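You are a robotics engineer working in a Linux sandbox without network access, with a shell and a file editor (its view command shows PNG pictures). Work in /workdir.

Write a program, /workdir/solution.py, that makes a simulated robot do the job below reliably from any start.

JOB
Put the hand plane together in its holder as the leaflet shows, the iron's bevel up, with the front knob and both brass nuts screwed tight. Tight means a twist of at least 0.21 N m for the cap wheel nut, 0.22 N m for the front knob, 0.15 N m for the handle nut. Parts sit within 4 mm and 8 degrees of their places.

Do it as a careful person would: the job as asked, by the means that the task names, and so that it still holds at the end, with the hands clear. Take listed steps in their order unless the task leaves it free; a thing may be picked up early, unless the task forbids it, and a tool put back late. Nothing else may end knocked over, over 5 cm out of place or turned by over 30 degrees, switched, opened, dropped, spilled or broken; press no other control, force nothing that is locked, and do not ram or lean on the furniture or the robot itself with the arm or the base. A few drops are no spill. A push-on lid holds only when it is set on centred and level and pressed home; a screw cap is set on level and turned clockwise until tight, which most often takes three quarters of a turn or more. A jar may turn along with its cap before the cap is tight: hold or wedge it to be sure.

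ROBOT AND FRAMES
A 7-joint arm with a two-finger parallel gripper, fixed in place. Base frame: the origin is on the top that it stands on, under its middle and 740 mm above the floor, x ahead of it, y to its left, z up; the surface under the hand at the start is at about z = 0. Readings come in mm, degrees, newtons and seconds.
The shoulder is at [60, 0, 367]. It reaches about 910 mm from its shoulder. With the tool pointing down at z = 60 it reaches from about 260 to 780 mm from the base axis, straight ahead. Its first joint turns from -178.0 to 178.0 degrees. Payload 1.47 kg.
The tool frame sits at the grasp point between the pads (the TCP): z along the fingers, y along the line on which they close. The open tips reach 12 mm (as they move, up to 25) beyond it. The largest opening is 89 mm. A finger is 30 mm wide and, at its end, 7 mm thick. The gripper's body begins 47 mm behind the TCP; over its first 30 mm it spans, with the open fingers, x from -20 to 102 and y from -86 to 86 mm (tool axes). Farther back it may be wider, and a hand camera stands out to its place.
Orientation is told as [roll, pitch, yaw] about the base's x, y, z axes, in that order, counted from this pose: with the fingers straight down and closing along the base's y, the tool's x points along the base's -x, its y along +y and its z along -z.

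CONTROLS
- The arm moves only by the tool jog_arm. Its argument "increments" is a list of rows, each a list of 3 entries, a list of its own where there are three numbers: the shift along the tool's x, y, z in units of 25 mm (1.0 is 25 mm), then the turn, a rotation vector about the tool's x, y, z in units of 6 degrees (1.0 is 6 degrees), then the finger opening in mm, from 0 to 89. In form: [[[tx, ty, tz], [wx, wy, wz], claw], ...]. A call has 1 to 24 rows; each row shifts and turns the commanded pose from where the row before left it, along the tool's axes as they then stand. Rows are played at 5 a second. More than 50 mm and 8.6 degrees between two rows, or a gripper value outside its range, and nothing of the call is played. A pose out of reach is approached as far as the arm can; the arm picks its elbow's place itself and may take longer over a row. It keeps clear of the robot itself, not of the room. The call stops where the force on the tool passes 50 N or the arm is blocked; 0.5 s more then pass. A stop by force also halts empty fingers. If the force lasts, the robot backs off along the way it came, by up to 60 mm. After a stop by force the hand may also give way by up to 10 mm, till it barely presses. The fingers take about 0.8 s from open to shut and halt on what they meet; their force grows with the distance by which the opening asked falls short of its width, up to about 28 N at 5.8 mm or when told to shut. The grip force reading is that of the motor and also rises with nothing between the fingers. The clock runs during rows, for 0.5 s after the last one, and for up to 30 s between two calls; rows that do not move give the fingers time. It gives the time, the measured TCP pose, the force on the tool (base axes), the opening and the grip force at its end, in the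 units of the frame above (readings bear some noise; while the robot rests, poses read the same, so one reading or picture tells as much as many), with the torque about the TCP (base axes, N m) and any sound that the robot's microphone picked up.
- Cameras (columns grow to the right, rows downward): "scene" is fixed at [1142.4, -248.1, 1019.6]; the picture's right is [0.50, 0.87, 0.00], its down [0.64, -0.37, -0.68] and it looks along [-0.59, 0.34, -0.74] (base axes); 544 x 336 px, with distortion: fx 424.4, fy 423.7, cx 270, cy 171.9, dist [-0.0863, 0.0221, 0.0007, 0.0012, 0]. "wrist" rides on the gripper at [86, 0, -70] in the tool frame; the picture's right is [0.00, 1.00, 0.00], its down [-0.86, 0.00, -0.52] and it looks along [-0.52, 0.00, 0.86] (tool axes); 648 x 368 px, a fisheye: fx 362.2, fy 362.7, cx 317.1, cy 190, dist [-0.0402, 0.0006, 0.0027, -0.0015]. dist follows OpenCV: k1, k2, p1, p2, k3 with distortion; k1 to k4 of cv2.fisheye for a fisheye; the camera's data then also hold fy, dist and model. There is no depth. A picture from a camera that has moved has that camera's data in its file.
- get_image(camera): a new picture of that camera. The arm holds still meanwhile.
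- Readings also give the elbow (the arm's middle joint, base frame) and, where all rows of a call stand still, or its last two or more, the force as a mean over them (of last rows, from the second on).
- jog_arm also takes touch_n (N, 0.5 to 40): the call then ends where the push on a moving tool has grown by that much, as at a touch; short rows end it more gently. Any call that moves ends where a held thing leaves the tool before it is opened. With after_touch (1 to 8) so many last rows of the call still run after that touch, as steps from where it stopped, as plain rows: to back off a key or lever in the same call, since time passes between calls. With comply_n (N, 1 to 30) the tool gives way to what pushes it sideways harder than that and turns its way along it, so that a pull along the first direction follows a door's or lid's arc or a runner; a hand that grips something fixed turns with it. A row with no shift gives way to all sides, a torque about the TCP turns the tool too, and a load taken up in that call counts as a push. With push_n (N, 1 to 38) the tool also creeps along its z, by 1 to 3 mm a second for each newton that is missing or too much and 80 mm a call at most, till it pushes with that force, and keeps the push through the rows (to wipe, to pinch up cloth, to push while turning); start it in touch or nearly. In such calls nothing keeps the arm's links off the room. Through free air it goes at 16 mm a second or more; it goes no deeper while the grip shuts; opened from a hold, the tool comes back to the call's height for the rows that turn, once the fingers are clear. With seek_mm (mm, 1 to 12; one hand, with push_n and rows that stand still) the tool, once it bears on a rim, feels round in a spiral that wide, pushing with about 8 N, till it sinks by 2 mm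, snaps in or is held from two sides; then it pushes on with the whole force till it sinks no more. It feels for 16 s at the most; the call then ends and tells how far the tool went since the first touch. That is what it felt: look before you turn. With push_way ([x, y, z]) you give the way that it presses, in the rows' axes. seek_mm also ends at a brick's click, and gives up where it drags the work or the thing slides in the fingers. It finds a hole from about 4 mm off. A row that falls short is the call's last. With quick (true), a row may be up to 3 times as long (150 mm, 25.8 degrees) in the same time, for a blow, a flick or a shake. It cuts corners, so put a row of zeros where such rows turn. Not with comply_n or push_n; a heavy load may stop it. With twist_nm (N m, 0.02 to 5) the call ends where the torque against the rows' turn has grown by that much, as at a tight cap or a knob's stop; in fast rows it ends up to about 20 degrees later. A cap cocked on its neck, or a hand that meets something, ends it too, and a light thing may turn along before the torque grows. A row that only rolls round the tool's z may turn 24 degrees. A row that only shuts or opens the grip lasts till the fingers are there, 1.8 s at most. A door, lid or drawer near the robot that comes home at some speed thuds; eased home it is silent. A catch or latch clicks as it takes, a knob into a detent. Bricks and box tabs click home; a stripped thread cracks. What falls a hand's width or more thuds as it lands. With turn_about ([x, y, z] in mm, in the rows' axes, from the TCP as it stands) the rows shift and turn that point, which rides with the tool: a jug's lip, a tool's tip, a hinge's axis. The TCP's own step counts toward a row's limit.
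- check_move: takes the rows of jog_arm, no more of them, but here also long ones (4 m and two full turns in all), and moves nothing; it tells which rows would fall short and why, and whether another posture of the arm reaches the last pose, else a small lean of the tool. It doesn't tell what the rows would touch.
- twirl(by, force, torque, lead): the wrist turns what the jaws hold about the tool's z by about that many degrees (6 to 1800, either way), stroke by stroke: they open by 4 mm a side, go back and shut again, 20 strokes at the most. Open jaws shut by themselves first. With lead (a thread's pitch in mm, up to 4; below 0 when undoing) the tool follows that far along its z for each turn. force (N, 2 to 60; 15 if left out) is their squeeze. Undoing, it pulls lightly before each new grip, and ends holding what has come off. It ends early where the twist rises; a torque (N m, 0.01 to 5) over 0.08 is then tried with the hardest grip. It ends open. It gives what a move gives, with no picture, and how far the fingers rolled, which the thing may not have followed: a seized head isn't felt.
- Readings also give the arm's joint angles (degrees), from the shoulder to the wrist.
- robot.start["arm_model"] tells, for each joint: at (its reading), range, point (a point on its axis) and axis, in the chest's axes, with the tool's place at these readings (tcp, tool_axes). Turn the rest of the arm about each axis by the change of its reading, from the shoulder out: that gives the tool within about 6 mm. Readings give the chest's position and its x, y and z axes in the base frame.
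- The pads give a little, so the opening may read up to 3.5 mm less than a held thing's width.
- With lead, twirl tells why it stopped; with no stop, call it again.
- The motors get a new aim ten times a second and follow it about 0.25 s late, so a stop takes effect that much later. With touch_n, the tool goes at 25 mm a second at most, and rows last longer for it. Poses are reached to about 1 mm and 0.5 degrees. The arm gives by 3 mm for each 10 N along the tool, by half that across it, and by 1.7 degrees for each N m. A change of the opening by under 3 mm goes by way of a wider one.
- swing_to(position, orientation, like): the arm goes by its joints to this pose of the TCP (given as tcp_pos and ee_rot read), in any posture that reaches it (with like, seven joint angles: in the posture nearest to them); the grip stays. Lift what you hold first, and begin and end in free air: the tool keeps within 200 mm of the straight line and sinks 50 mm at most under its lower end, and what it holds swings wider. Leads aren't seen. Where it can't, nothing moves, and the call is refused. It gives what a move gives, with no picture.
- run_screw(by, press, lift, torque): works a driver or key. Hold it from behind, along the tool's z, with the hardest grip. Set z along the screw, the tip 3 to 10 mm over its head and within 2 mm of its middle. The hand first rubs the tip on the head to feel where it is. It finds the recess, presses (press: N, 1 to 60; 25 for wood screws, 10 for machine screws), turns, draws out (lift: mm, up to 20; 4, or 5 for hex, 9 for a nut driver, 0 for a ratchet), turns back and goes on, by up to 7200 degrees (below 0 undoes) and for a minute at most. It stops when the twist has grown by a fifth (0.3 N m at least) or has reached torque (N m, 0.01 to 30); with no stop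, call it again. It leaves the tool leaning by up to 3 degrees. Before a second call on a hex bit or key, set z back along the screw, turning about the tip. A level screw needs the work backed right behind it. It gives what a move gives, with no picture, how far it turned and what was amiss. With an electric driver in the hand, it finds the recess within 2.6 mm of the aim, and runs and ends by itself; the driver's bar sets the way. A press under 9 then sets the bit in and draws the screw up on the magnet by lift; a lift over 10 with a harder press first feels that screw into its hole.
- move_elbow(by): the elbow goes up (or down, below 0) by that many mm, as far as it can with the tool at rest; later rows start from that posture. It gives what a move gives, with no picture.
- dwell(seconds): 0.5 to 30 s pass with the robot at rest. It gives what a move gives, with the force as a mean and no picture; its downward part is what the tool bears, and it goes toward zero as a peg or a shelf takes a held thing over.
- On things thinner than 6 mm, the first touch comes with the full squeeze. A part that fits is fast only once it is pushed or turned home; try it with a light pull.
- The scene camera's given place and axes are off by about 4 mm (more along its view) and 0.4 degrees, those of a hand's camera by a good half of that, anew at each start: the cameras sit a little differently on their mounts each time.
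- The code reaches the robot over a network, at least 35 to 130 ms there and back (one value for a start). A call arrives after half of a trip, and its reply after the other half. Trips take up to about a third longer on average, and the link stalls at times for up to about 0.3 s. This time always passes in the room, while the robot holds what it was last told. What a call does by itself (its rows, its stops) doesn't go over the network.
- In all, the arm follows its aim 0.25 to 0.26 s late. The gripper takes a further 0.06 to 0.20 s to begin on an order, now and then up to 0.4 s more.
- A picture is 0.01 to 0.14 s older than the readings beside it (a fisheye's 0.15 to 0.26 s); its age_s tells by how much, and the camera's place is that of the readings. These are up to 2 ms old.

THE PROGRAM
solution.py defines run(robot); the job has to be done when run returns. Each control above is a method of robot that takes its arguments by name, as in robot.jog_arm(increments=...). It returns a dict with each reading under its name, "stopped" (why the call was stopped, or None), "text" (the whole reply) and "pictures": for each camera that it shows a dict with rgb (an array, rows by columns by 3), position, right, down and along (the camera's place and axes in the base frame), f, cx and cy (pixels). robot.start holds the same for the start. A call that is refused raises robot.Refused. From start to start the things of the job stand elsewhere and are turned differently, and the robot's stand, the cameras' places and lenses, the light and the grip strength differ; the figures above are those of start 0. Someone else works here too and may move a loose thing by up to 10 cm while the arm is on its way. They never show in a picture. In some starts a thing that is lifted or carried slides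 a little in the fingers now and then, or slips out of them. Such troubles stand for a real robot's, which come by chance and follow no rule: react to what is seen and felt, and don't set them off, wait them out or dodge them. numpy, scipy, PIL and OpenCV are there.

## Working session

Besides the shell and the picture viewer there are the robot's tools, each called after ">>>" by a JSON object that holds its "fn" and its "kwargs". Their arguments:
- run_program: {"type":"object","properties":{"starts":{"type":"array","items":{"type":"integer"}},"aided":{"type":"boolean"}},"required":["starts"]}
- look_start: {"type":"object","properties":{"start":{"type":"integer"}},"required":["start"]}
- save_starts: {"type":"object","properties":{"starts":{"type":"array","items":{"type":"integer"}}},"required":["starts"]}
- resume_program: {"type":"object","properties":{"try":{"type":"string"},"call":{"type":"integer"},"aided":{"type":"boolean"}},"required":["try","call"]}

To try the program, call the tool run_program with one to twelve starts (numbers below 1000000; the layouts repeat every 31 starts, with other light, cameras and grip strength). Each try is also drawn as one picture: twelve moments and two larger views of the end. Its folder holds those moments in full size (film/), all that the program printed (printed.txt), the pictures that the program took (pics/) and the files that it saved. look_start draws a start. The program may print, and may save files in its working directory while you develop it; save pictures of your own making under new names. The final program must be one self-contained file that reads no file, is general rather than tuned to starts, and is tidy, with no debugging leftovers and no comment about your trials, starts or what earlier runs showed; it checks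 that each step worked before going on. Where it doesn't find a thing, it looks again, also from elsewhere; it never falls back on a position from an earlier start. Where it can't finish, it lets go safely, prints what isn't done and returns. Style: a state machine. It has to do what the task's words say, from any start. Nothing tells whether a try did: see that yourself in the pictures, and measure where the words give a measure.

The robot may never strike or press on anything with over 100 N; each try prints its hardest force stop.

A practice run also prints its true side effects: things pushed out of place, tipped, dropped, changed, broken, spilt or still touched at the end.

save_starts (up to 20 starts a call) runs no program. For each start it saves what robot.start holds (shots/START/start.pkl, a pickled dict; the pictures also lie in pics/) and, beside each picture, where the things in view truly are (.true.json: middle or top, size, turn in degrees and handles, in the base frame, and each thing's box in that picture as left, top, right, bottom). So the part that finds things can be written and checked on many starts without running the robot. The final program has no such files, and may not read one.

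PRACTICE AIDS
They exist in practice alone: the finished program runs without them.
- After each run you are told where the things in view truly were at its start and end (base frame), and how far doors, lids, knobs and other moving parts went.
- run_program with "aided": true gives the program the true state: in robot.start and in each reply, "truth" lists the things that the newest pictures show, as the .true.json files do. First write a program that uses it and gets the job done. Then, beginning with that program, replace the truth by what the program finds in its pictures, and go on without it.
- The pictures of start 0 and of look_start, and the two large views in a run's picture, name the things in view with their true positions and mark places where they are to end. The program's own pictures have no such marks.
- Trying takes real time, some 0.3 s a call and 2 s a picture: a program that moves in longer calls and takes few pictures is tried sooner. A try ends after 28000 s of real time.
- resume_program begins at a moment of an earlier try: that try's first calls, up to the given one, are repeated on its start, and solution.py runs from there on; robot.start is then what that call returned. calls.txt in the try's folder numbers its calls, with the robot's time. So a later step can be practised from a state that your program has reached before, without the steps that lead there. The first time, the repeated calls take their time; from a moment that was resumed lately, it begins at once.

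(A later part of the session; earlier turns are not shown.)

```bash
cd /workdir; ls -la dev; wc -l dev/m*.py; ls runs
```

```text
total 34540
drwxr-xr-x 2 agent agent     4096 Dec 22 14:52 .
drwxr-xr-x 8 agent agent     4096 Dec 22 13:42 ..
-rw-r--r-- 1 agent agent     2572 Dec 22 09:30 ba.py
-rw-r--r-- 1 agent agent     3330 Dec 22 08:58 base0.py
-rwxr-xr-x 1 agent agent     1104 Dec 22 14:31 build.py
-rw-r--r-- 1 agent agent 35159615 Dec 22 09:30 cal005.pkl
-rw-r--r-- 1 agent agent     2617 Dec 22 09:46 cam.py
-rw-r--r-- 1 agent agent      650 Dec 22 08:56 e1.py
-rw-r--r-- 1 agent agent     2017 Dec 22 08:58 e2.py
-rw-r--r-- 1 agent agent      778 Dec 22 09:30 e3.py
-rw-r--r-- 1 agent agent      938 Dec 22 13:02 e4.py
-rw-r--r-- 1 agent agent      355 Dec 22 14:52 ed.py
-rw-r--r-- 1 agent agent     1381 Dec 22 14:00 fit1.py
-rw-r--r-- 1 agent agent      888 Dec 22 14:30 fit2.py
-rw-r--r-- 1 agent agent     2041 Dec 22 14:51 fit3.py
-rw-r--r-- 1 agent agent     1526 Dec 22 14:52 fit4.py
-rw-r--r-- 1 agent agent     2740 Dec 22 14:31 lib.py
-rw-r--r-- 1 agent agent     3572 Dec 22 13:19 m1_geom.py
-rw-r--r-- 1 agent agent     8303 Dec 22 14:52 m2_parts.py
-rw-r--r-- 1 agent agent    22088 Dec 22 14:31 m3_vision.py
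-rw-r--r-- 1 agent agent    10945 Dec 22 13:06 m4_plan.py
-rw-r--r-- 1 agent agent     3801 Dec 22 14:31 m5_arm.py
-rw-r--r-- 1 agent agent    17938 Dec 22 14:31 m6_job.py
-rw-r--r-- 1 agent agent     7153 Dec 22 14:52 m9_debug.py
-rwxr-xr-x 1 agent agent      181 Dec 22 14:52 rep.sh
-rw-r--r-- 1 agent agent      674 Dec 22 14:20 sh.py
-rw-r--r-- 1 agent agent     2606 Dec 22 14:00 shape.py
-rw-r--r-- 1 agent agent      760 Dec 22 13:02 t2.py
-rw-r--r-- 1 agent agent     1060 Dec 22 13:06 t3.py
-rw-r--r-- 1 agent agent      472 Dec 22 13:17 t5.py
-rw-r--r-- 1 agent agent      471 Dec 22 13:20 t6.py
-rw-r--r-- 1 agent agent     2442 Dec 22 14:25 t7.py
-rw-r--r-- 1 agent agent     1087 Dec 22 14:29 t8.py
-rw-r--r-- 1 agent agent      703 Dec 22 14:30 t9.py
-rw-r--r-- 1 agent agent      677 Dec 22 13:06 t_plan.py
-rw-r--r-- 1 agent agent      285 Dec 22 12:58 truth.py
-rw-r--r-- 1 agent agent      374 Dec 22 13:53 x1.py
-rw-r--r-- 1 agent agent      578 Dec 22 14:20 x2.py
  118 dev/m1_geom.py
  163 dev/m2_parts.py
  408 dev/m3_vision.py
  216 dev/m4_plan.py
   89 dev/m5_arm.py
  360 dev/m6_job.py
  129 dev/m9_debug.py
 1483 total
002_start1
004_start0
005_start0
006_start0
007_start1
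008_start2
009_start2
010_start2
011_start2
012_start2
013_start2
014_start2
015_start2
016_start2
017_start2
018_start2
019_start0
019_start18
019_start23
019_start4
020_start18
021_start18
021_start23
021_start30
022_start0
022_start1
022_start10
022_start3
022_start4
022_start5
022_start6
022_start7
022_start8
022_start9
```

```bash
cd /workdir/dev; cat m1_geom.py m2_parts.py
```

```text
"""Assembles the hand plane in its holder, step by step as the leaflet shows.

Lengths are in mm, angles in degrees, poses are 4 x 4 matrices. The frames of the
plane and of its parts have x towards the plane's rear and z up, with z = 0 on the
surface that the thing stands on.
"""
import itertools

import cv2
import numpy as np
from scipy.spatial import ConvexHull
from scipy.spatial.transform import Rotation


class Trouble(Exception):
    """A step did not work out."""


# ---------------------------------------------------------------- geometry

def frame(xyz=(0, 0, 0), yaw=0.0, pitch=0.0, roll=0.0):
    (cy, cp, cr), (sy, sp, sr) = (f(np.radians([yaw, pitch, roll])) for f in (np.cos, np.sin))
    return np.array([[cy * cp, cy * sp * sr - sy * cr, cy * sp * cr + sy * sr, xyz[0]],
                     [sy * cp, sy * sp * sr + cy * cr, sy * sp * cr - cy * sr, xyz[1]],
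                     [-sp, cp * sr, cp * cr, xyz[2]],
                     [0, 0, 0, 1.0]])


def twist(six):
    """The pose of a shift and a rotation vector."""
    pose = frame(six[:3])
    pose[:3, :3] = cv2.Rodrigues(np.radians(np.asarray(six[3:6], float)))[0]
    return pose


def untwist(pose):
    return np.r_[pose[:3, 3], Rotation.from_matrix(pose[:3, :3]).as_rotvec(degrees=True)]


def inv(pose):
    return np.linalg.inv(pose)


def apply(pose, points):
    return np.asarray(points, float) @ pose[:3, :3].T + pose[:3, 3]


def moved_to(pose, xyz):
    out = pose.copy()
    out[:3, 3] = xyz
    return out


def raised(pose, dz):
    return frame((0, 0, dz)) @ pose


def wrap(angle):
    return (angle + 180.0) % 360.0 - 180.0


def heading(pose):
    return np.degrees(np.arctan2(pose[1, 0], pose[0, 0]))


def tilt_of(pose):
    return np.degrees(np.arccos(np.clip(pose[2, 2], -1, 1)))


def norm(v):
    return np.linalg.norm(v, axis=-1)


DOWN = np.diag([-1.0, 1.0, -1.0, 1.0])


def split_turn(tool):
    """A tool's orientation as a lean (a level rotation vector) and a yaw."""
    upright = tool @ DOWN
    axis = np.cross([0, 0, 1.0], upright[:3, 2])
    lean = axis / max(norm(axis), 1e-9) * tilt_of(upright)
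    return lean, heading(twist(np.r_[0, 0, 0, -lean]) @ upright)


def tool_pose(xyz, yaw, lean=(0, 0, 0)):
    return twist(np.r_[xyz, lean]) @ frame(yaw=yaw) @ DOWN


def box_points(low, high, step=12.0):
    """Points on the surface of a box."""
    axes = [np.linspace(a, b, max(2, int(np.ceil((b - a) / step)) + 1)) for a, b in zip(low, high)]
    grid = np.stack(np.meshgrid(*axes), -1).reshape(-1, 3)
    return grid[(np.isclose(grid, low) | np.isclose(grid, high)).any(1)]


def box_distance(points, low, high):
    low, high = np.asarray(low, float), np.asarray(high, float)
    out = np.abs(points - (low + high) / 2) - (high - low) / 2
    return norm(np.maximum(out, 0)) + np.minimum(out.max(-1), 0)


def post_distance(points, xy, radius, top):
    out = np.stack([norm(points[:, :2] - xy) - radius, points[:, 2] - top], -1)
    return norm(np.maximum(out, 0)) + np.minimum(out.max(-1), 0)


def robust_fit(misfit, x, spread, weights, scales):
    """Gauss-Newton steps from `x` that discount misfits beyond each scale and draw `x` to zero."""
    pull = 1 / spread ** 2
    for scale in scales:
        error = misfit(x)
        jacobian = np.stack([(misfit(x + 0.01 * e) - error) / 0.01 for e in np.eye(len(x))], 1)
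        w = (weights / (1 + (error / scale) ** 2)) ** 2
        x = x - np.linalg.solve(jacobian.T @ (w[:, None] * jacobian) + np.diag(pull),
                                jacobian.T @ (w * error) + pull * x)
    return x


# ---------------------------------------------------------------- the things

def ring(centre, radius, axis=2, n=32):
    a = np.linspace(0, 2 * np.pi, n, endpoint=False)
    flat = np.c_[radius * np.cos(a), radius * np.sin(a), np.zeros(n)]
    return np.roll(flat, axis + 1, axis=1) + centre


def lathe(profile, x=0.0):
    return np.vstack([ring((x, 0, z), r) for r, z in profile])


def prism(outline, half_width):
    return np.array([(x, y, z) for x, z in outline for y in (-half_width, half_width)], float)


def block(low, high):
    return np.array(list(itertools.product(*zip(low, high))), float)


def oval(front, rear, half_width, z, power=3.0):
    """A level section between an ellipse and a rectangle."""
    unit = ring((0, 0, 0), 1.0)[:, :2]
    unit = np.sign(unit) * np.abs(unit) ** (2 / power)
    return np.c_[(front + rear) / 2 + unit[:, 0] * (rear - front) / 2, unit[:, 1] * half_width,
                 np.full(len(unit), z)]


def loft(sections):
    return [np.vstack([oval(*a), oval(*b)]) for a, b in zip(sections, sections[1:])]


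class Grasp:
    """A way to hold a part: where the middle of the fingertips goes, and how the hand stands."""

    def __init__(self, tips, width, yaw=0.0, lean=0.0, cost=0.0, roll=0.0):
        self.tips, self.width, self.yaw, self.lean, self.cost = tips, width, yaw, lean, cost
        self.opening = min(width + 15, 89)
        self.tool = (frame(tips, yaw, lean, roll) @ DOWN @ frame((0, 0, -tip_reach(width))))


def tip_reach(opening):
    """How far the fingertips reach beyond the TCP."""
    return float(np.interp(opening, [0, 20, 35, 50, 70, 89], [24.8, 25.2, 24.5, 23.0, 19.0, 12.4]))


class Part:
    """A loose part: convex pieces, marks (circles on it) and its seat in the plane's frame.

    `nose` is the x of the hole or head that goes in first, `rims` are the heights over the seat
    at which the part may catch. It is fitted with one of `grasps`; where none is in reach, one
    of `fetches` brings it to a better place.
    """

    def __init__(self, name, pieces, marks, seat, nose, rims, grasps, fetches, torque=None):
        self.name, self.pieces, self.marks, self.seat = name, pieces, marks, seat
        self.nose, self.rims = np.array([nose, 0, 0]), rims
        self.grasps, self.fetches, self.torque = grasps, fetches, torque
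        self.round = torque is not None
        points = np.vstack(pieces)
        self.low, self.high = points.min(0), points.max(0)
        self.middle = (self.low + self.high) / 2
        self.radius = norm(points[:, :2]).max()
        self.cloud = box_points(self.low, self.high)

    def distance(self, pose, points):
        if self.round and tilt_of(pose) < 10:
            return post_distance(points, pose[:2, 3], self.radius, pose[2, 3] + self.high[2])
        return box_distance(apply(inv(pose), points), self.low, self.high)


def leaning(centre, width, yaws, depth, floor, leans=range(-60, 61, 10), cost=0.0):
    """Grasps whose tips go `depth` past `centre` along the fingers, but not under `floor`."""
    out = []
    for yaw, lean in itertools.product(yaws, leans):
        tips = apply(frame(centre, yaw, lean), (0, 0, -depth))
        tips[2] = max(tips[2], floor + 15 * abs(np.sin(np.radians(lean))))
        out.append(Grasp(tips, width, yaw, lean, cost + abs(lean) / 20))
    return out


def on_bed(hole_x, lift):
    """The seat of a part that lies `lift` above the bed with its hole over the cap stud."""
    return frame((CAP_STUD, 0, BED_Z), pitch=-BED_SLOPE) @ frame(
        (lift * np.tan(np.radians(BED_SLOPE)) - hole_x, 0, lift))


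BED_SLOPE, BED_Z = 12.0, 18.9
FRONT_PIN, FRONT_STUD, CAP_STUD, POCKET, REAR_PIN, ROD = -126.0, -105.0, -32.2, 2.8, 79.6, 106.0
ROD_TOP, BOSS_Z, REST_HEIGHT = 127.0, 18.0, 14.0
SCREWS = np.array([(-105, -40.7, 14.2), (-105, 40.7, 14.2), (105, -40.7, 14.2), (105, 40.7, 14.2),
                   (-155.9, 0, 14.2), (155.9, 0, 14.2)])
THREAD_LENGTH, THREAD_PITCH = 6.1, 1.0
ALL_ROUND = range(0, 360, 30)

ADJUSTER = Part(
    "depth adjuster",
    [lathe([(6.8, 0), (6.8, 11)], -26.4), lathe([(2, 11), (2, 20.5)], -26.4),
     np.vstack([ring((x, 0, 9), 2.5, 0) for x in (-21, 15.2)]),
     np.vstack([ring((x, 0, 9), 9, 0) for x in (15.2, 33)])],
    [ring((-26.4, 0, 11), 6.8)], frame((POCKET + 26.4, 0, 12)), -26.4, (15.5, 12),
    [Grasp((23, 0, 5.0), 18, 0, -14), Grasp((23, 0, 5.8), 18, 180, 18, cost=1)],
    leaning((24, 0, 9), 18, (0, 180), 7, 1.0, range(-30, 31, 10))
    + leaning((-26.4, 0, 8), 14, (0, 180), 7, 1.0, range(-30, 31, 10), cost=2)
    + leaning((0, 0, 8), 67, (90, 270), 7, 1.0, range(-30, 31, 10), cost=2.5))
IRON = Part(
    "plane iron",
    [prism([(-53, 0), (53, 0), (53, 4.8), (-46.5, 4.8)], 25.5)],
    [ring((-18.5, 0, 4.8), 4.25), ring((16.3, 0, 4.8), 3.75)], on_bed(-18.5, 0), -18.5, (30.5, 7),
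    [Grasp((48, 0, -0.8), 51, 0, 0), Grasp((48, 0, -0.8), 51, 0, 8, cost=0.5)],
    [Grasp((x, 0, 0.7 + 15 * abs(np.sin(np.radians(lean)))), 51, yaw, lean, abs(lean) / 20 + abs(x) / 30)
     for x in (-20, 0, 20, 35) for yaw in (0, 180) for lean in range(-40, 41, 10)]
    + [Grasp((x, 0, 0.7 - 25.5 * np.sin(np.radians(abs(roll)))), 51, yaw, 0, 3 + abs(roll) / 5 + abs(x) / 30, roll)
       for x in (-35, -20, 0, 20, 35) for yaw in (0, 180) for roll in (-12, -8, 8, 12)])
CAP = Part(
    "lever cap",
    [prism([(-36.4, 0), (9.2, 0), (11.4, 9.1), (-22.4, 16.3)], 21.8),
     prism([(5.2, 10.9), (10.3, 18.7), (21, 22.7), (33.8, 21), (36.5, 17), (32.6, 12.5), (27.9, 10.4), (7, 10)], 11.7)],
    [apply(frame((-11.5, 0, 13.9), pitch=BED_SLOPE), ring((0, 0, 0), 3.85))], on_bed(-14.5, 4.8), -14.5, (25.5,),
    [Grasp((25, 0, 10.5), 24, 0, 6), Grasp((25, 0, 11.5), 24, 180, 8, cost=1)],
    leaning((-10, 0, 8), 44, (0, 180), 8, 1.0, range(-40, 41, 10)))
WHEEL_NUT = Part(
    "cap wheel nut",
    [lathe([(6.7, 0), (6.7, 17.4)]), lathe([(14.5, 17.4), (14.5, 27.8)])],
    [ring((0, 0, 27.8), 3.1), ring((0, 0, 27.8), 14.2)], frame((CAP_STUD, 0, 38.7)), 0, (10,),
    [Grasp((0, 0, 18.5), 30, yaw) for yaw in ALL_ROUND],
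    leaning((0, 0, 22), 30, ALL_ROUND, 10, 1.0, range(-50, 51, 10)), torque=0.21)
LEVER = Part(
    "mouth lever",
    [block((-23.8, -10.8, 0), (23.2, 10.8, 2.7)), block((-23.8, -10.8, 0), (-18.5, 10.8, 19.3))],
    [ring((-9, 0, 2.7), 2.8), ring((12, 0, 2.7), 3.7)], frame((FRONT_STUD - 12, 0, BOSS_Z)), 12, (16, 6.5),
    [Grasp((-14, 0, 1.3), 22, 180), Grasp((-14, 0, 1.3), 22, 0, cost=0.5)],
    leaning((-21, 0, 12), 22, (0, 180), 10, 1.0, range(-50, 51, 10))
    + leaning((-21.5, 0, 14), 5, (90, 270), 8, 4.5, range(-50, 51, 10), cost=0.5))
KNOB = Part(
    "front knob",
    [lathe([(12.9, 0), (12.9, 3.4), (9.5, 12)]), lathe([(9.5, 12), (10.1, 17)]),
     lathe([(10.1, 17), (13.6, 22), (17.1, 28), (18.5, 33), (19, 38), (18.2, 43), (16.5, 47), (14.1, 50.5), (4.9, 53.1)])],
    [ring((0, 0, 53.1), 4.9)], frame((FRONT_STUD, 0, BOSS_Z + 3)), 0, (13,),
    [Grasp((0, 0, 25), 38, yaw) for yaw in ALL_ROUND],
    leaning((0, 0, 37), 38, ALL_ROUND, 12, 1.0, range(-50, 51, 10)), torque=0.22)
HANDLE = Part(
    "plane handle",
    loft([(-33.7, 33.7, 11.8, 0, 5), (-33.9, 33.4, 11.8, 9, 5), (-29.5, 28.8, 11.1, 13, 4), (-13.3, 25.3, 11.7, 19, 3),
          (-13.3, 24, 11.6, 30, 3), (-14.6, 21.7, 11.8, 43, 3), (-20.9, 15.3, 11.8, 67, 3), (-23.2, 13.2, 11.9, 78, 3),
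          (-23.9, 18.2, 11.8, 88, 3), (-22.1, 34, 11.5, 97, 3), (-18.2, 32.3, 9.2, 100, 3)]),
    [ring((0, 0, 99.9), 3.4)], frame((ROD, 0, BOSS_Z)), 0, (108.5, 10),
    [Grasp((-3, 0, 66), 24, 0), Grasp((-3, 0, 66), 24, 180, cost=0.5)],
    leaning((-4, 0, 80), 24, (0, 180), 14, 1.0, range(-70, 71, 10))
    + leaning((-3, 0, 68), 35, (90, 270), 10, 1.0, (-70, -60, -50, -40, 40, 50, 60, 70), cost=2))
HANDLE_NUT = Part(
    "handle nut",
    [lathe([(10.15, 0), (10.15, 14), (9.7, 14.4)])],
    [ring((0, 0, 14.4), 3.15), ring((0, 0, 14.4), 9.7)], frame((ROD, 0, BOSS_Z + 100)), 0, (8.5,),
    [Grasp((0, 0, 3.5), 21, yaw) for yaw in ALL_ROUND],
    leaning((0, 0, 8), 21, ALL_ROUND, 7, 1.0, range(-50, 51, 10)), torque=0.15)
PARTS = [ADJUSTER, IRON, CAP, WHEEL_NUT, LEVER, KNOB, HANDLE, HANDLE_NUT]

LEAFLET_WIDTH, LEAFLET_DEPTH, LEAFLET_HEIGHT, LEAFLET_LEAN = 420.0, 193.0, 265.0, 27.0
BACK_WALL, SIDE_WALLS, BENCH_FRONT = 320.0, 630.0, -490.0
SHOULDER = np.array([60.0, 0.0, 367.0])
```

```bash
cd /workdir/dev; cat m3_vision.py
```

```text
# ---------------------------------------------------------------- seeing

NOMINAL_MOUNT = np.array([[0, -0.8558, -0.5173, 85.7], [1, 0, 0, 0], [0, -0.5173, 0.8558, -70.3], [0, 0, 0, 1]])


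class View:
    """One picture with its camera. Tints are log colour ratios relative to the bench mat."""

    def __init__(self, picture, tool=None, mount=None, opening=None):
        self.lens, self.tool, self.opening = picture, tool, opening
        self.rgb = picture["rgb"].astype(np.float32)
        self.size = np.array(self.rgb.shape[1::-1])
        if tool is None:
            self.pose = frame(picture["position"])
            self.pose[:3, :3] = np.array([picture["right"], picture["down"], picture["along"]]).T
        else:
            self.pose = tool @ mount
        log = np.log(cv2.GaussianBlur(self.rgb, (0, 0), 0.7) + 8)
        tint = np.dstack([log[..., 0] - log[..., 1], log[..., 2] - log[..., 1], log[..., 1]])
        teal = (tint[..., 0] < -0.12) & (tint[..., 1] > tint[..., 0]) & (tint[..., 2] > 3.7)
        self.tint = tint - (np.median(tint[teal], axis=0) if teal.sum() > 500 else np.float32([-0.4, 0, 4.8]))
        self.solid = np.clip(np.maximum(self.tint[..., 0] / 0.36, -self.tint[..., 1] / 0.5), 0, 1)

    def project(self, points, pose=None):
        local = apply(inv(self.pose if pose is None else pose), points)
        k, z = self.lens["dist"], local[..., 2]
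        if self.lens["model"] == "fisheye":
            radius = np.maximum(norm(local[..., :2]), 1e-9)
            angle = np.minimum(np.arctan2(radius, z), 1.45)
            flat = local[..., :2] * (angle * np.polyval([*k[3::-1], 1], angle ** 2) / radius)[..., None]
        else:
            flat = local[..., :2] / np.maximum(z, 1.0)[..., None]
            flat = flat * np.polyval([k[1], k[0], 1], np.minimum(norm(flat), 1.2) ** 2)[..., None]
        return flat * (self.lens["f"], self.lens["fy"]) + (self.lens["cx"], self.lens["cy"])

    def onto(self, pixels, z):
        """Where the rays through these pixels meet the level z."""
        flat = (np.asarray(pixels, float) - (self.lens["cx"], self.lens["cy"])) / (self.lens["f"], self.lens["fy"])
        seen, k = np.maximum(norm(flat), 1e-9), self.lens["dist"]
        fisheye = self.lens["model"] == "fisheye"
        true = seen
        for _ in range(6):
            true = seen / np.polyval([*k[3::-1], 1] if fisheye else [k[1], k[0], 1], true ** 2)
        flat = flat * ((np.tan(true) if fisheye else true) / seen)[..., None]
        rays = np.concatenate([flat, np.ones_like(flat[..., :1])], -1) @ self.pose[:3, :3].T
        return self.pose[:3, 3] + rays * ((z - self.pose[2, 3]) / np.minimum(rays[..., 2], -1e-3))[..., None]

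    def inside(self, pixels, margin=2):
        return np.all((pixels > margin) & (pixels < self.size - 1 - margin), axis=-1)

    def hull(self, points):
        """The indices of the points that make up a convex piece's outline, or None if it is behind."""
        local = apply(inv(self.pose), points)
        if local[:, 2].max() < 5:
            return None
        flat = local[:, :2] / np.maximum(local[:, 2:], 5)
        return cv2.convexHull((flat * 400).astype(np.float32), returnPoints=False).ravel()

    def mask(self, pieces, pose=np.eye(4), grow=0):
        """The pixels that convex pieces cover."""
        out = np.zeros(self.rgb.shape[:2], np.uint8)
        for piece in pieces:
            points = apply(pose, piece)
            order = self.hull(points)
            if order is not None:
                rim = np.linspace(points[order], points[np.roll(order, -1)], 1 if len(order) > 10 else 12,
                                  endpoint=False, axis=1).reshape(-1, 3)
                cv2.fillPoly(out, [np.round(self.project(rim) * 8).astype(np.int32)], 1, shift=3)
        return cv2.dilate(out, np.ones((2 * grow + 1,) * 2, np.uint8)) if grow else out

    def fingers(self):
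        if self.tool is None:
            return np.zeros(self.rgb.shape[:2], np.uint8)
        tip, side = tip_reach(self.opening), self.opening / 2
        finger = [block((-15, side, tip - 20), (15, side + 7, tip)),
                  block((-16, side, tip - 70), (16, side + 15, tip - 14))]
        return self.mask(finger + [piece * (1, -1, 1) for piece in finger], self.tool, grow=2)


def sample(image, pixels):
    flat = np.asarray(pixels, np.float32).reshape(-1, pixels.shape[-2], 2)
    out = cv2.remap(image, flat[..., 0], flat[..., 1], cv2.INTER_LINEAR, borderMode=cv2.BORDER_REPLICATE)
    return out.reshape(pixels.shape[:-1] + image.shape[2:])


def match_plan(views, z, patches, around, reach, yaws, cell=4.0):
    """The level pose near `around` at which rectangles show what they should, and its score."""
    steps = np.arange(-reach - 250, reach + 251, cell)
    grid = np.dstack([*np.meshgrid(steps + around[0], steps + around[1]), np.full((len(steps),) * 2, z)])
    sums, count = {"mat": 0.0, "solid": 0.0, "dark": 0.0, "wood": 0.0}, 1e-3
    for view in views:
        pixels = view.project(grid)
        seen = view.inside(pixels) & (sample(view.fingers(), pixels) == 0)
        solid, tint = sample(view.solid, pixels), sample(view.tint, pixels)
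        for name, value in (("mat", solid < 0.5), ("solid", solid >= 0.5), ("dark", tint[..., 2] < -0.55),
                            ("wood", (tint[..., 0] > 0.27) & (tint[..., 2] > -0.55))):
            sums[name] = sums[name] + value * seen
        count = count + seen
    half = int(250 / cell)
    local = np.dstack(np.meshgrid(*[np.arange(-half, half + 1) * cell] * 2))
    best = (-1.0, None)
    for yaw in yaws:
        turned, total = local @ frame(yaw=yaw)[:2, :2], 0.0
        for name, rectangles in patches:
            kernel = np.any([np.all((turned >= low) & (turned <= high), -1) for low, high in rectangles], 0)
            total = total + cv2.matchTemplate(np.float32(sums[name] / count), np.float32(kernel / kernel.sum()),
                                              cv2.TM_CCORR) / len(patches)
        row, column = np.unravel_index(total.argmax(), total.shape)
        if total[row, column] > best[0]:
            best = (total[row, column], frame((*grid[row + half, column + half, :2], 0), yaw))
    return best[1], best[0]


HOLDER_PLAN = [("dark", [((-138, -20), (138, 20))]),
               ("wood", [((-160, 36), (160, 52)), ((-160, -52), (160, -36))]),
               ("wood", [((149, -50), (163, 50)), ((-163, -50), (-149, 50))]),
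               ("mat", [((-170, 60), (170, 70)), ((-170, -70), (170, -60))]),
               ("mat", [((172, -55), (184, 55)), ((-184, -55), (-172, 55))])]
LEAFLET_PLAN = [("solid", [((-208, 2), (208, 14))]), ("mat", [((-208, -14), (208, -2))]),
                ("solid", [((-208, 2), (-185, 10)), ((185, 2), (208, 10))]),
                ("mat", [((-240, -6), (-214, 8)), ((214, -6), (240, 8))])]
BOARD = [block((-166, -54, 0), (166, 54, 6))] + [block((x - 10, -30, 6), (x + 10, 30, 14)) for x in (-156, 156)]
PLANE = [block((-146, -32, 6), (146, 32, 21)),
         prism([(-92, 20), (-55, 41), (-25, 44), (2, 37), (31, 20)], 32), lathe([(3, 17), (3, ROD_TOP)], ROD)]
STAND = [block((-135, -130, 66), (135, 210, 100)), lathe([(112, 0), (112, 66)]),
         lathe([(66, 100), (66, 420)], SHOULDER[0])]
LEAFLET = [np.array([(x, y, z) for x in (-LEAFLET_WIDTH / 2, LEAFLET_WIDTH / 2)
                     for y, z in ((0, 0), (LEAFLET_DEPTH, 0), (135, LEAFLET_HEIGHT))])]


def outline(view, pieces, marks, pose, hidden, spacing=3.0):
    """Points on a thing's visible outline and marks: (in its frame, outward normals, on the outline?)."""
    points, ahead, outer = [], [], []
    for index, piece in enumerate(list(pieces) + list(marks)):
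        world = apply(pose, piece)
        order = view.hull(world)
        if order is None:
            continue
        loop = piece[np.r_[order, order[0]]]
        pixels = view.project(apply(pose, loop))
        along = np.r_[0, np.cumsum(norm(np.diff(pixels, axis=0)))]
        at = np.arange(0.3, along[-1], spacing if index < len(pieces) else 1.5)
        here, there = (np.stack([np.interp(at + d, along, c, period=along[-1]) for c in loop.T], -1) for d in (-0.2, 0.2))
        points.append((here + there) / 2)
        ahead.append(there)
        outer.append(np.full(len(at), index < len(pieces)))
    if not points:
        return np.zeros((0, 3)), np.zeros((0, 2)), np.zeros(0, bool)
    points, ahead, outer = np.vstack(points), np.vstack(ahead), np.concatenate(outer)
    pixels = view.project(apply(pose, points))
    tangent = view.project(apply(pose, ahead)) - pixels
    normals = tangent[:, ::-1] * (1, -1) / np.maximum(norm(tangent), 1e-9)[:, None]
    keep = view.inside(pixels, 4) & (sample(hidden, pixels) == 0)
    keep &= ~outer | (sample(view.mask(pieces, pose).astype(np.float32), pixels + 2.0 * normals) < 0.3)
    if (~outer).any():
        eye = apply(inv(pose), view.pose[:3, 3]) - points[~outer]
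        path = points[~outer][:, None] + (eye / norm(eye)[:, None])[:, None] * np.arange(2, 40, 1.5)[:, None]
        for piece in pieces:
            planes = ConvexHull(piece).equations
            keep[~outer] &= (path @ planes[:, :3].T + planes[:, 3]).max(-1).min(-1) > -0.3
    return points[keep], normals[keep], outer[keep]


def edge_profiles(view, pixels, normals, outer, reach, on_mat):
    """How much each step along each normal looks like the thing's edge."""
    steps = np.arange(-reach - 0.5, reach + 0.6, 0.5)
    line = pixels[:, None] + steps[:, None] * normals[:, None]
    sideways = normals[:, None, ::-1] * (1, -1)
    colour = sum(sample(view.rgb, line + d * sideways) for d in (-1, 0, 1)) / 3
    change = colour[:, 2:] - colour[:, :-2]
    strength = norm(change - 0.6 * change.mean(-1, keepdims=True)) / (colour[:, 1:-1].mean(-1).mean(-1)[:, None] + 30)
    if on_mat:
        drop = (sample(view.solid, line - 2 * normals[:, None]) - sample(view.solid, line + 2 * normals[:, None]))
        strength[outer] *= np.clip(drop[outer, 1:-1] * 1.5, 0.05, 1)
    return steps[1:-1], strength


def fit_edges(views, pieces, marks, pose, spread, reaches=(6, 3, 2), on_mat=True, carried=False, hidden=None,
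              prior=None):
    """Refines a pose on the edges in the views. Returns it with the share of edges that agree.

    `spread` is the expected error of the prior pose along and about its own axes. A carried
    thing's pose is in the tool's frame.
    """
    spread, prior = np.asarray(spread, float), pose if prior is None else prior
    free = spread > 0
    hidden = hidden or [view.fingers() for view in views]
    share = 0.0

    def posed(x):
        six = np.zeros(6)
        six[free] = x
        return prior @ twist(six)

    for reach in reaches:
        found = []
        for view, covered in zip(views, hidden):
            base = view.tool if carried else np.eye(4)
            points, normals, outer = outline(view, pieces, marks, base @ pose, covered)
            if len(points) < 8:
                continue
            pixels = view.project(apply(base @ pose, points))
            steps, strength = edge_profiles(view, pixels, normals, outer, reach, on_mat)
            peak = (strength * np.exp(-0.5 * (steps / reach) ** 2)).argmax(1).clip(1, len(steps) - 2)
            a, b, c = (strength[np.arange(len(peak)), peak + d] for d in (-1, 0, 1))
            offset = steps[peak] + 0.25 * np.clip((c - a) / np.maximum(2 * b - a - c, 1e-6), -2, 2)
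            weight = np.clip(b / 0.05, 0, 1) * (b >= 0.95 * np.maximum(a, c))
            found.append((view, base, points, normals, pixels + offset[:, None] * normals, outer, weight))
        if not found:
            return pose, 0.0

        def misfit(x):
            return np.concatenate([((v.project(apply(base @ posed(x), p)) - seen) * n).sum(1)
                                   for v, base, p, n, seen, _, _ in found])

        outer, weights = (np.concatenate([f[i] for f in found]) for i in (-2, -1))
        x = robust_fit(misfit, untwist(inv(prior) @ pose)[free], spread[free], weights / 2,
                       (reach / 2, reach / 3, reach / 4, reach / 4))
        pose = posed(x)
        agree = (np.abs(misfit(x)) < 1.0) & (weights > 0.4)
        share = float(np.mean([agree[kind].mean() for kind in (outer, ~outer) if kind.sum() >= 4]))
    return pose, share


def edge_strength(view, pixels, normals):
    """From 0 to 1, how clearly an edge with each normal runs through each pixel."""
    log = np.log(cv2.GaussianBlur(view.rgb, (0, 0), 0.8) + 25)
    dx, dy = (sample(cv2.Sobel(log, cv2.CV_32F, *d, scale=1 / 8), pixels) for d in ((1, 0), (0, 1)))
    across, along = (norm(c - 0.6 * c.mean(-1, keepdims=True))
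                     for c in (dx * normals[:, :1] + dy * normals[:, 1:], dy * normals[:, :1] - dx * normals[:, 1:]))
    clear = np.maximum(across - 0.7 * along, 0)
    return clear / (clear + 0.03)


class Hold:
    """A part in the hand. Its edges in a first picture tell later how far it has tipped and slid."""

    def __init__(self, view, part, pose):
        self.first = self.pose = pose
        self.tipped = self.slid = 0.0
        self.pinch = frame((0, 0, tip_reach(view.opening) - 5))
        points, normals, outer = outline(view, part.pieces, part.marks, view.tool @ pose, view.fingers(), 2.0)
        steps = np.arange(-2, 2.01, 0.25)
        strength = edge_strength(view, view.project(apply(view.tool @ pose, points)) + steps[:, None, None] * normals, normals)
        offsets = steps[(strength * np.exp(-0.5 * (steps[:, None] / 4) ** 2)).argmax(0)]
        keep = (strength.max(0) > 0.15) & (np.abs(offsets) < 2)
        self.points, self.normals, self.offsets = points[keep], normals[keep], (offsets[:, None] * normals)[keep]
        self.weights = (strength.max(0) * np.where(outer, 1, 1.5) * (np.abs(normals[:, 1]) + 0.1))[keep]
        self.clarity = self.scores(view, [(0, 0)])[0]

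    def posed(self, tipped, slid):
        return frame((0, 0, slid)) @ self.pinch @ frame(pitch=tipped) @ inv(self.pinch) @ self.first

    def scores(self, view, motions):
        points = np.array([apply(view.tool @ self.posed(*motion), self.points) for motion in motions])
        return edge_strength(view, view.project(points) + self.offsets, self.normals) @ self.weights / self.weights.sum()

    def follow(self, view):
        """Updates the pose from a new picture. Returns how well the edges match, about 1 at best."""
        best = last = np.array([self.tipped, self.slid])
        for tips, slides in ((np.arange(-24, 24.1, 1), np.arange(-4, 10.1, 0.5)),
                             (np.arange(-1, 1.1, 0.25), np.arange(-0.6, 0.61, 0.15))):
            motions = best + np.array(list(itertools.product(tips, slides)))
            scores = self.scores(view, motions) / self.clarity
            chosen = np.argmax(scores - np.abs(motions - last) ** 0.5 @ (0.01, 0.04))
            best = motions[chosen]
        self.tipped, self.slid = best
        self.pose = self.posed(*best)
        return scores[chosen]


ON_BENCH = (20, 20, 0, 0, 0, 30)
TINTS = {ADJUSTER: (0.5, -0.35), IRON: (0.45, -0.03), CAP: (1.5, -0.05), WHEEL_NUT: (0.5, -0.5),
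         LEVER: (0.5, -0.45), KNOB: (1.15, -0.35), HANDLE: (1.15, -0.35), HANDLE_NUT: (0.5, -0.5)}


def covered(view, world):
    """The pixels that show the hand, the fixed things, or what lies beyond the bench."""
    out = view.fingers() | view.mask(STAND, grow=3) | view.mask(BOARD + PLANE, world.plane, grow=3)
    if world.leaflet is not None:
        out |= view.mask(LEAFLET, world.leaflet, grow=5)
    for part in world.fitted:
        out |= view.mask(part.pieces, world.plane @ part.seat, grow=3)
    coarse = np.dstack(np.meshgrid(*[np.arange(2, n, 4) for n in view.size]))
    local = apply(inv(world.holder), view.onto(coarse, 0))
    off = (np.abs(local[..., 0]) > SIDE_WALLS - 20) | (local[..., 1] > BACK_WALL - 15) | (local[..., 1] < BENCH_FRONT + 15)
    return out | cv2.resize(off.astype(np.uint8), tuple(view.size), interpolation=cv2.INTER_NEAREST)


def blobs(view, hidden):
    """Patches that are not mat: (mask, middle pixel, area in square mm, tint)."""
    solid = cv2.morphologyEx(np.uint8(view.solid > 0.5), cv2.MORPH_CLOSE, np.ones((3, 3), np.uint8)) & (1 - hidden)
    count, labels, stats, middles = cv2.connectedComponentsWithStats(solid)
    out = []
    for i in range(1, count):
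        scale = norm(view.onto(middles[i], 10) - view.pose[:3, 3]) / view.lens["f"]
        if stats[i, 4] >= 25 and 90 < stats[i, 4] * scale ** 2 < 14000:
            mask = labels == i
            out.append((mask, middles[i], stats[i, 4] * scale ** 2, np.median(view.tint[mask], axis=0)[:2]))
    return out


def overlap(view, part, pose, blob, hidden):
    """How well a part at a pose explains a blob, and where the middle of its visible share lies."""
    model = view.mask(part.pieces, pose) & (1 - hidden)
    moments = cv2.moments(model, True)
    if moments["m00"] < 5:
        return 0.0, None
    both = np.count_nonzero(model[blob])
    return (both / (moments["m00"] + np.count_nonzero(blob) - both),
            np.array([moments["m10"], moments["m01"]]) / moments["m00"])


def sightings(view, world, parts):
    """Each way in which a blob may be one of the parts: (score, part, pose), the best first."""
    hidden, out = covered(view, world), []
    for (blob, middle, area, tint), part in itertools.product(blobs(view, hidden), parts):
        off_tint = norm((tint - TINTS[part]) / (1 + 0.8 * TINTS[part][0], 1))
        faces = np.prod(part.high - part.low) / (part.high - part.low)
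        if off_tint > 0.42 or not 0.2 * faces.min() < area < 1.6 * faces.max():
            continue
        z = world.height_of(part, view.onto(middle, 10))
        centre, tries = view.onto(middle, z + part.middle[2]), []
        for yaw in [0] if part.round else range(0, 360, 15):
            pose = frame((*centre[:2], z), yaw) @ frame(-part.middle * (1, 1, 0))
            seen = overlap(view, part, pose, blob, hidden)[1]
            if seen is not None:
                pose[:3, 3] += centre - view.onto(seen, z + part.middle[2])
                tries.append((overlap(view, part, pose, blob, hidden)[0], pose))
        tries.sort(key=lambda t: -t[0])
        if not tries or tries[0][0] < 0.45:
            continue
        others = [t for t in tries if abs(wrap(heading(t[1]) - heading(tries[0][1]))) > 100]
        for _, pose in tries[:1] + others[:1]:
            pose, share = fit_edges([view], part.pieces, part.marks, pose, bench_spread(part), hidden=[hidden])
            whole = view.mask(part.pieces, pose)
            visible = np.count_nonzero(whole & (1 - hidden)) / max(np.count_nonzero(whole), 1)
            visible *= np.mean(view.inside(view.project(apply(pose, part.cloud)), 0))
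            score = (0.6 * overlap(view, part, pose, blob, hidden)[0] + 0.4 * share) * min(1.0, 0.3 + 0.8 * visible)
            out.append((score - 0.6 * max(off_tint - 0.15, 0), part, pose))
    return sorted(out, key=lambda s: -s[0])


def bench_spread(part):
    return ON_BENCH[:5] + (0,) if part.round else ON_BENCH


def find_screw(view, point, reach):
    """The pixel of the holder's screw near a point, or None."""
    steps = np.arange(-reach - 7, reach + 7.01, 0.2)
    grid = point + np.dstack([*np.meshgrid(steps, steps), np.zeros((len(steps),) * 2)])
    pixels = view.project(grid)
    if not view.inside(pixels[::10, ::10], -8).all() or sample(view.fingers(), pixels).mean() > 0.02:
        return None
    colour = sample(view.rgb, pixels) + 4
    grey = colour[..., 2] / colour[..., 0]
    head, patch = cv2.GaussianBlur(grey, (0, 0), 7), cv2.GaussianBlur(grey, (0, 0), 3)
    rim = np.max([np.roll(patch, np.round(d[:2]).astype(int), (0, 1)) for d in ring((0, 0, 0), 26, n=8)], 0)
    response = (head - rim)[35:-35, 35:-35]
    if response.max() < 0.06:
        return None
    row, column = np.unravel_index(response.argmax(), response.shape)
    centre = grid[row + 35, column + 35]
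    warmth = colour[..., 0] - colour[..., 2] * np.median(1 / grey[norm(grid - centre) < 2.0])
    for _ in range(3):
        radius = norm(grid - centre)
        around = warmth[(radius > 4.6) & (radius < 6)]
        weight = np.clip(1.2 - 1.4 * warmth / max(np.median(around), 1), 0, 1) * (radius < 5)
        if weight.sum() < 1:
            return None
        centre = np.tensordot(weight, grid, 2) / weight.sum()
    clean = np.percentile(around, 5) > 0.6 * np.median(around) and 18 < weight.sum() * 0.04 < 48
    return view.project(centre) if clean else None


def calibrate(views, holder, mount, reach):
    """Fits the holder's place and the camera's seat on the hand to the screws in the views."""
    seen = [(view, screw, find_screw(view, apply(holder, screw), reach)) for view in views for screw in SCREWS]
    seen = [s for s in seen if s[2] is not None]
    if len(seen) < 4:
        return holder, mount, 0

    def unpack(x):
        return holder @ frame((x[0], x[1], 0), x[2]), NOMINAL_MOUNT @ twist(x[3:])

    def misfit(x):
        place, seat = unpack(x)
        return np.concatenate([view.project(apply(place, screw), view.tool @ seat) - pixel
                               for view, screw, pixel in seen])

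    x = robust_fit(misfit, np.r_[0, 0, 0, untwist(inv(NOMINAL_MOUNT) @ mount)],
                   np.array([20, 20, 10, 2, 2, 3, 0.25, 0.25, 0.25]), 3.0, (20, 10, 5, 3, 2, 1.5, 1, 1))
    found, mount = unpack(x)
    for view in views:
        view.pose = view.tool @ mount
    return found, mount, int(np.sum(norm(misfit(x).reshape(-1, 2)) < 1))


def stud_contrast(views, plane):
    """How much brighter the tops of the studs are than the body beside them."""
    found = []
    for view, (x, z) in itertools.product(views, [(FRONT_PIN, 25), (CAP_STUD, 49.5), (REAR_PIN, 28)]):
        top, beside = (view.project(apply(plane, ring((x, 0, z - 1), r, n=12))) for r in (1.2, 9))
        if view.inside(beside).all() and not sample(view.fingers(), beside).any():
            found.append(np.median(sample(view.tint, top)[:, 2]) - np.median(sample(view.tint, beside)[:, 2]))
    return np.mean(found) if found else 0.0
```

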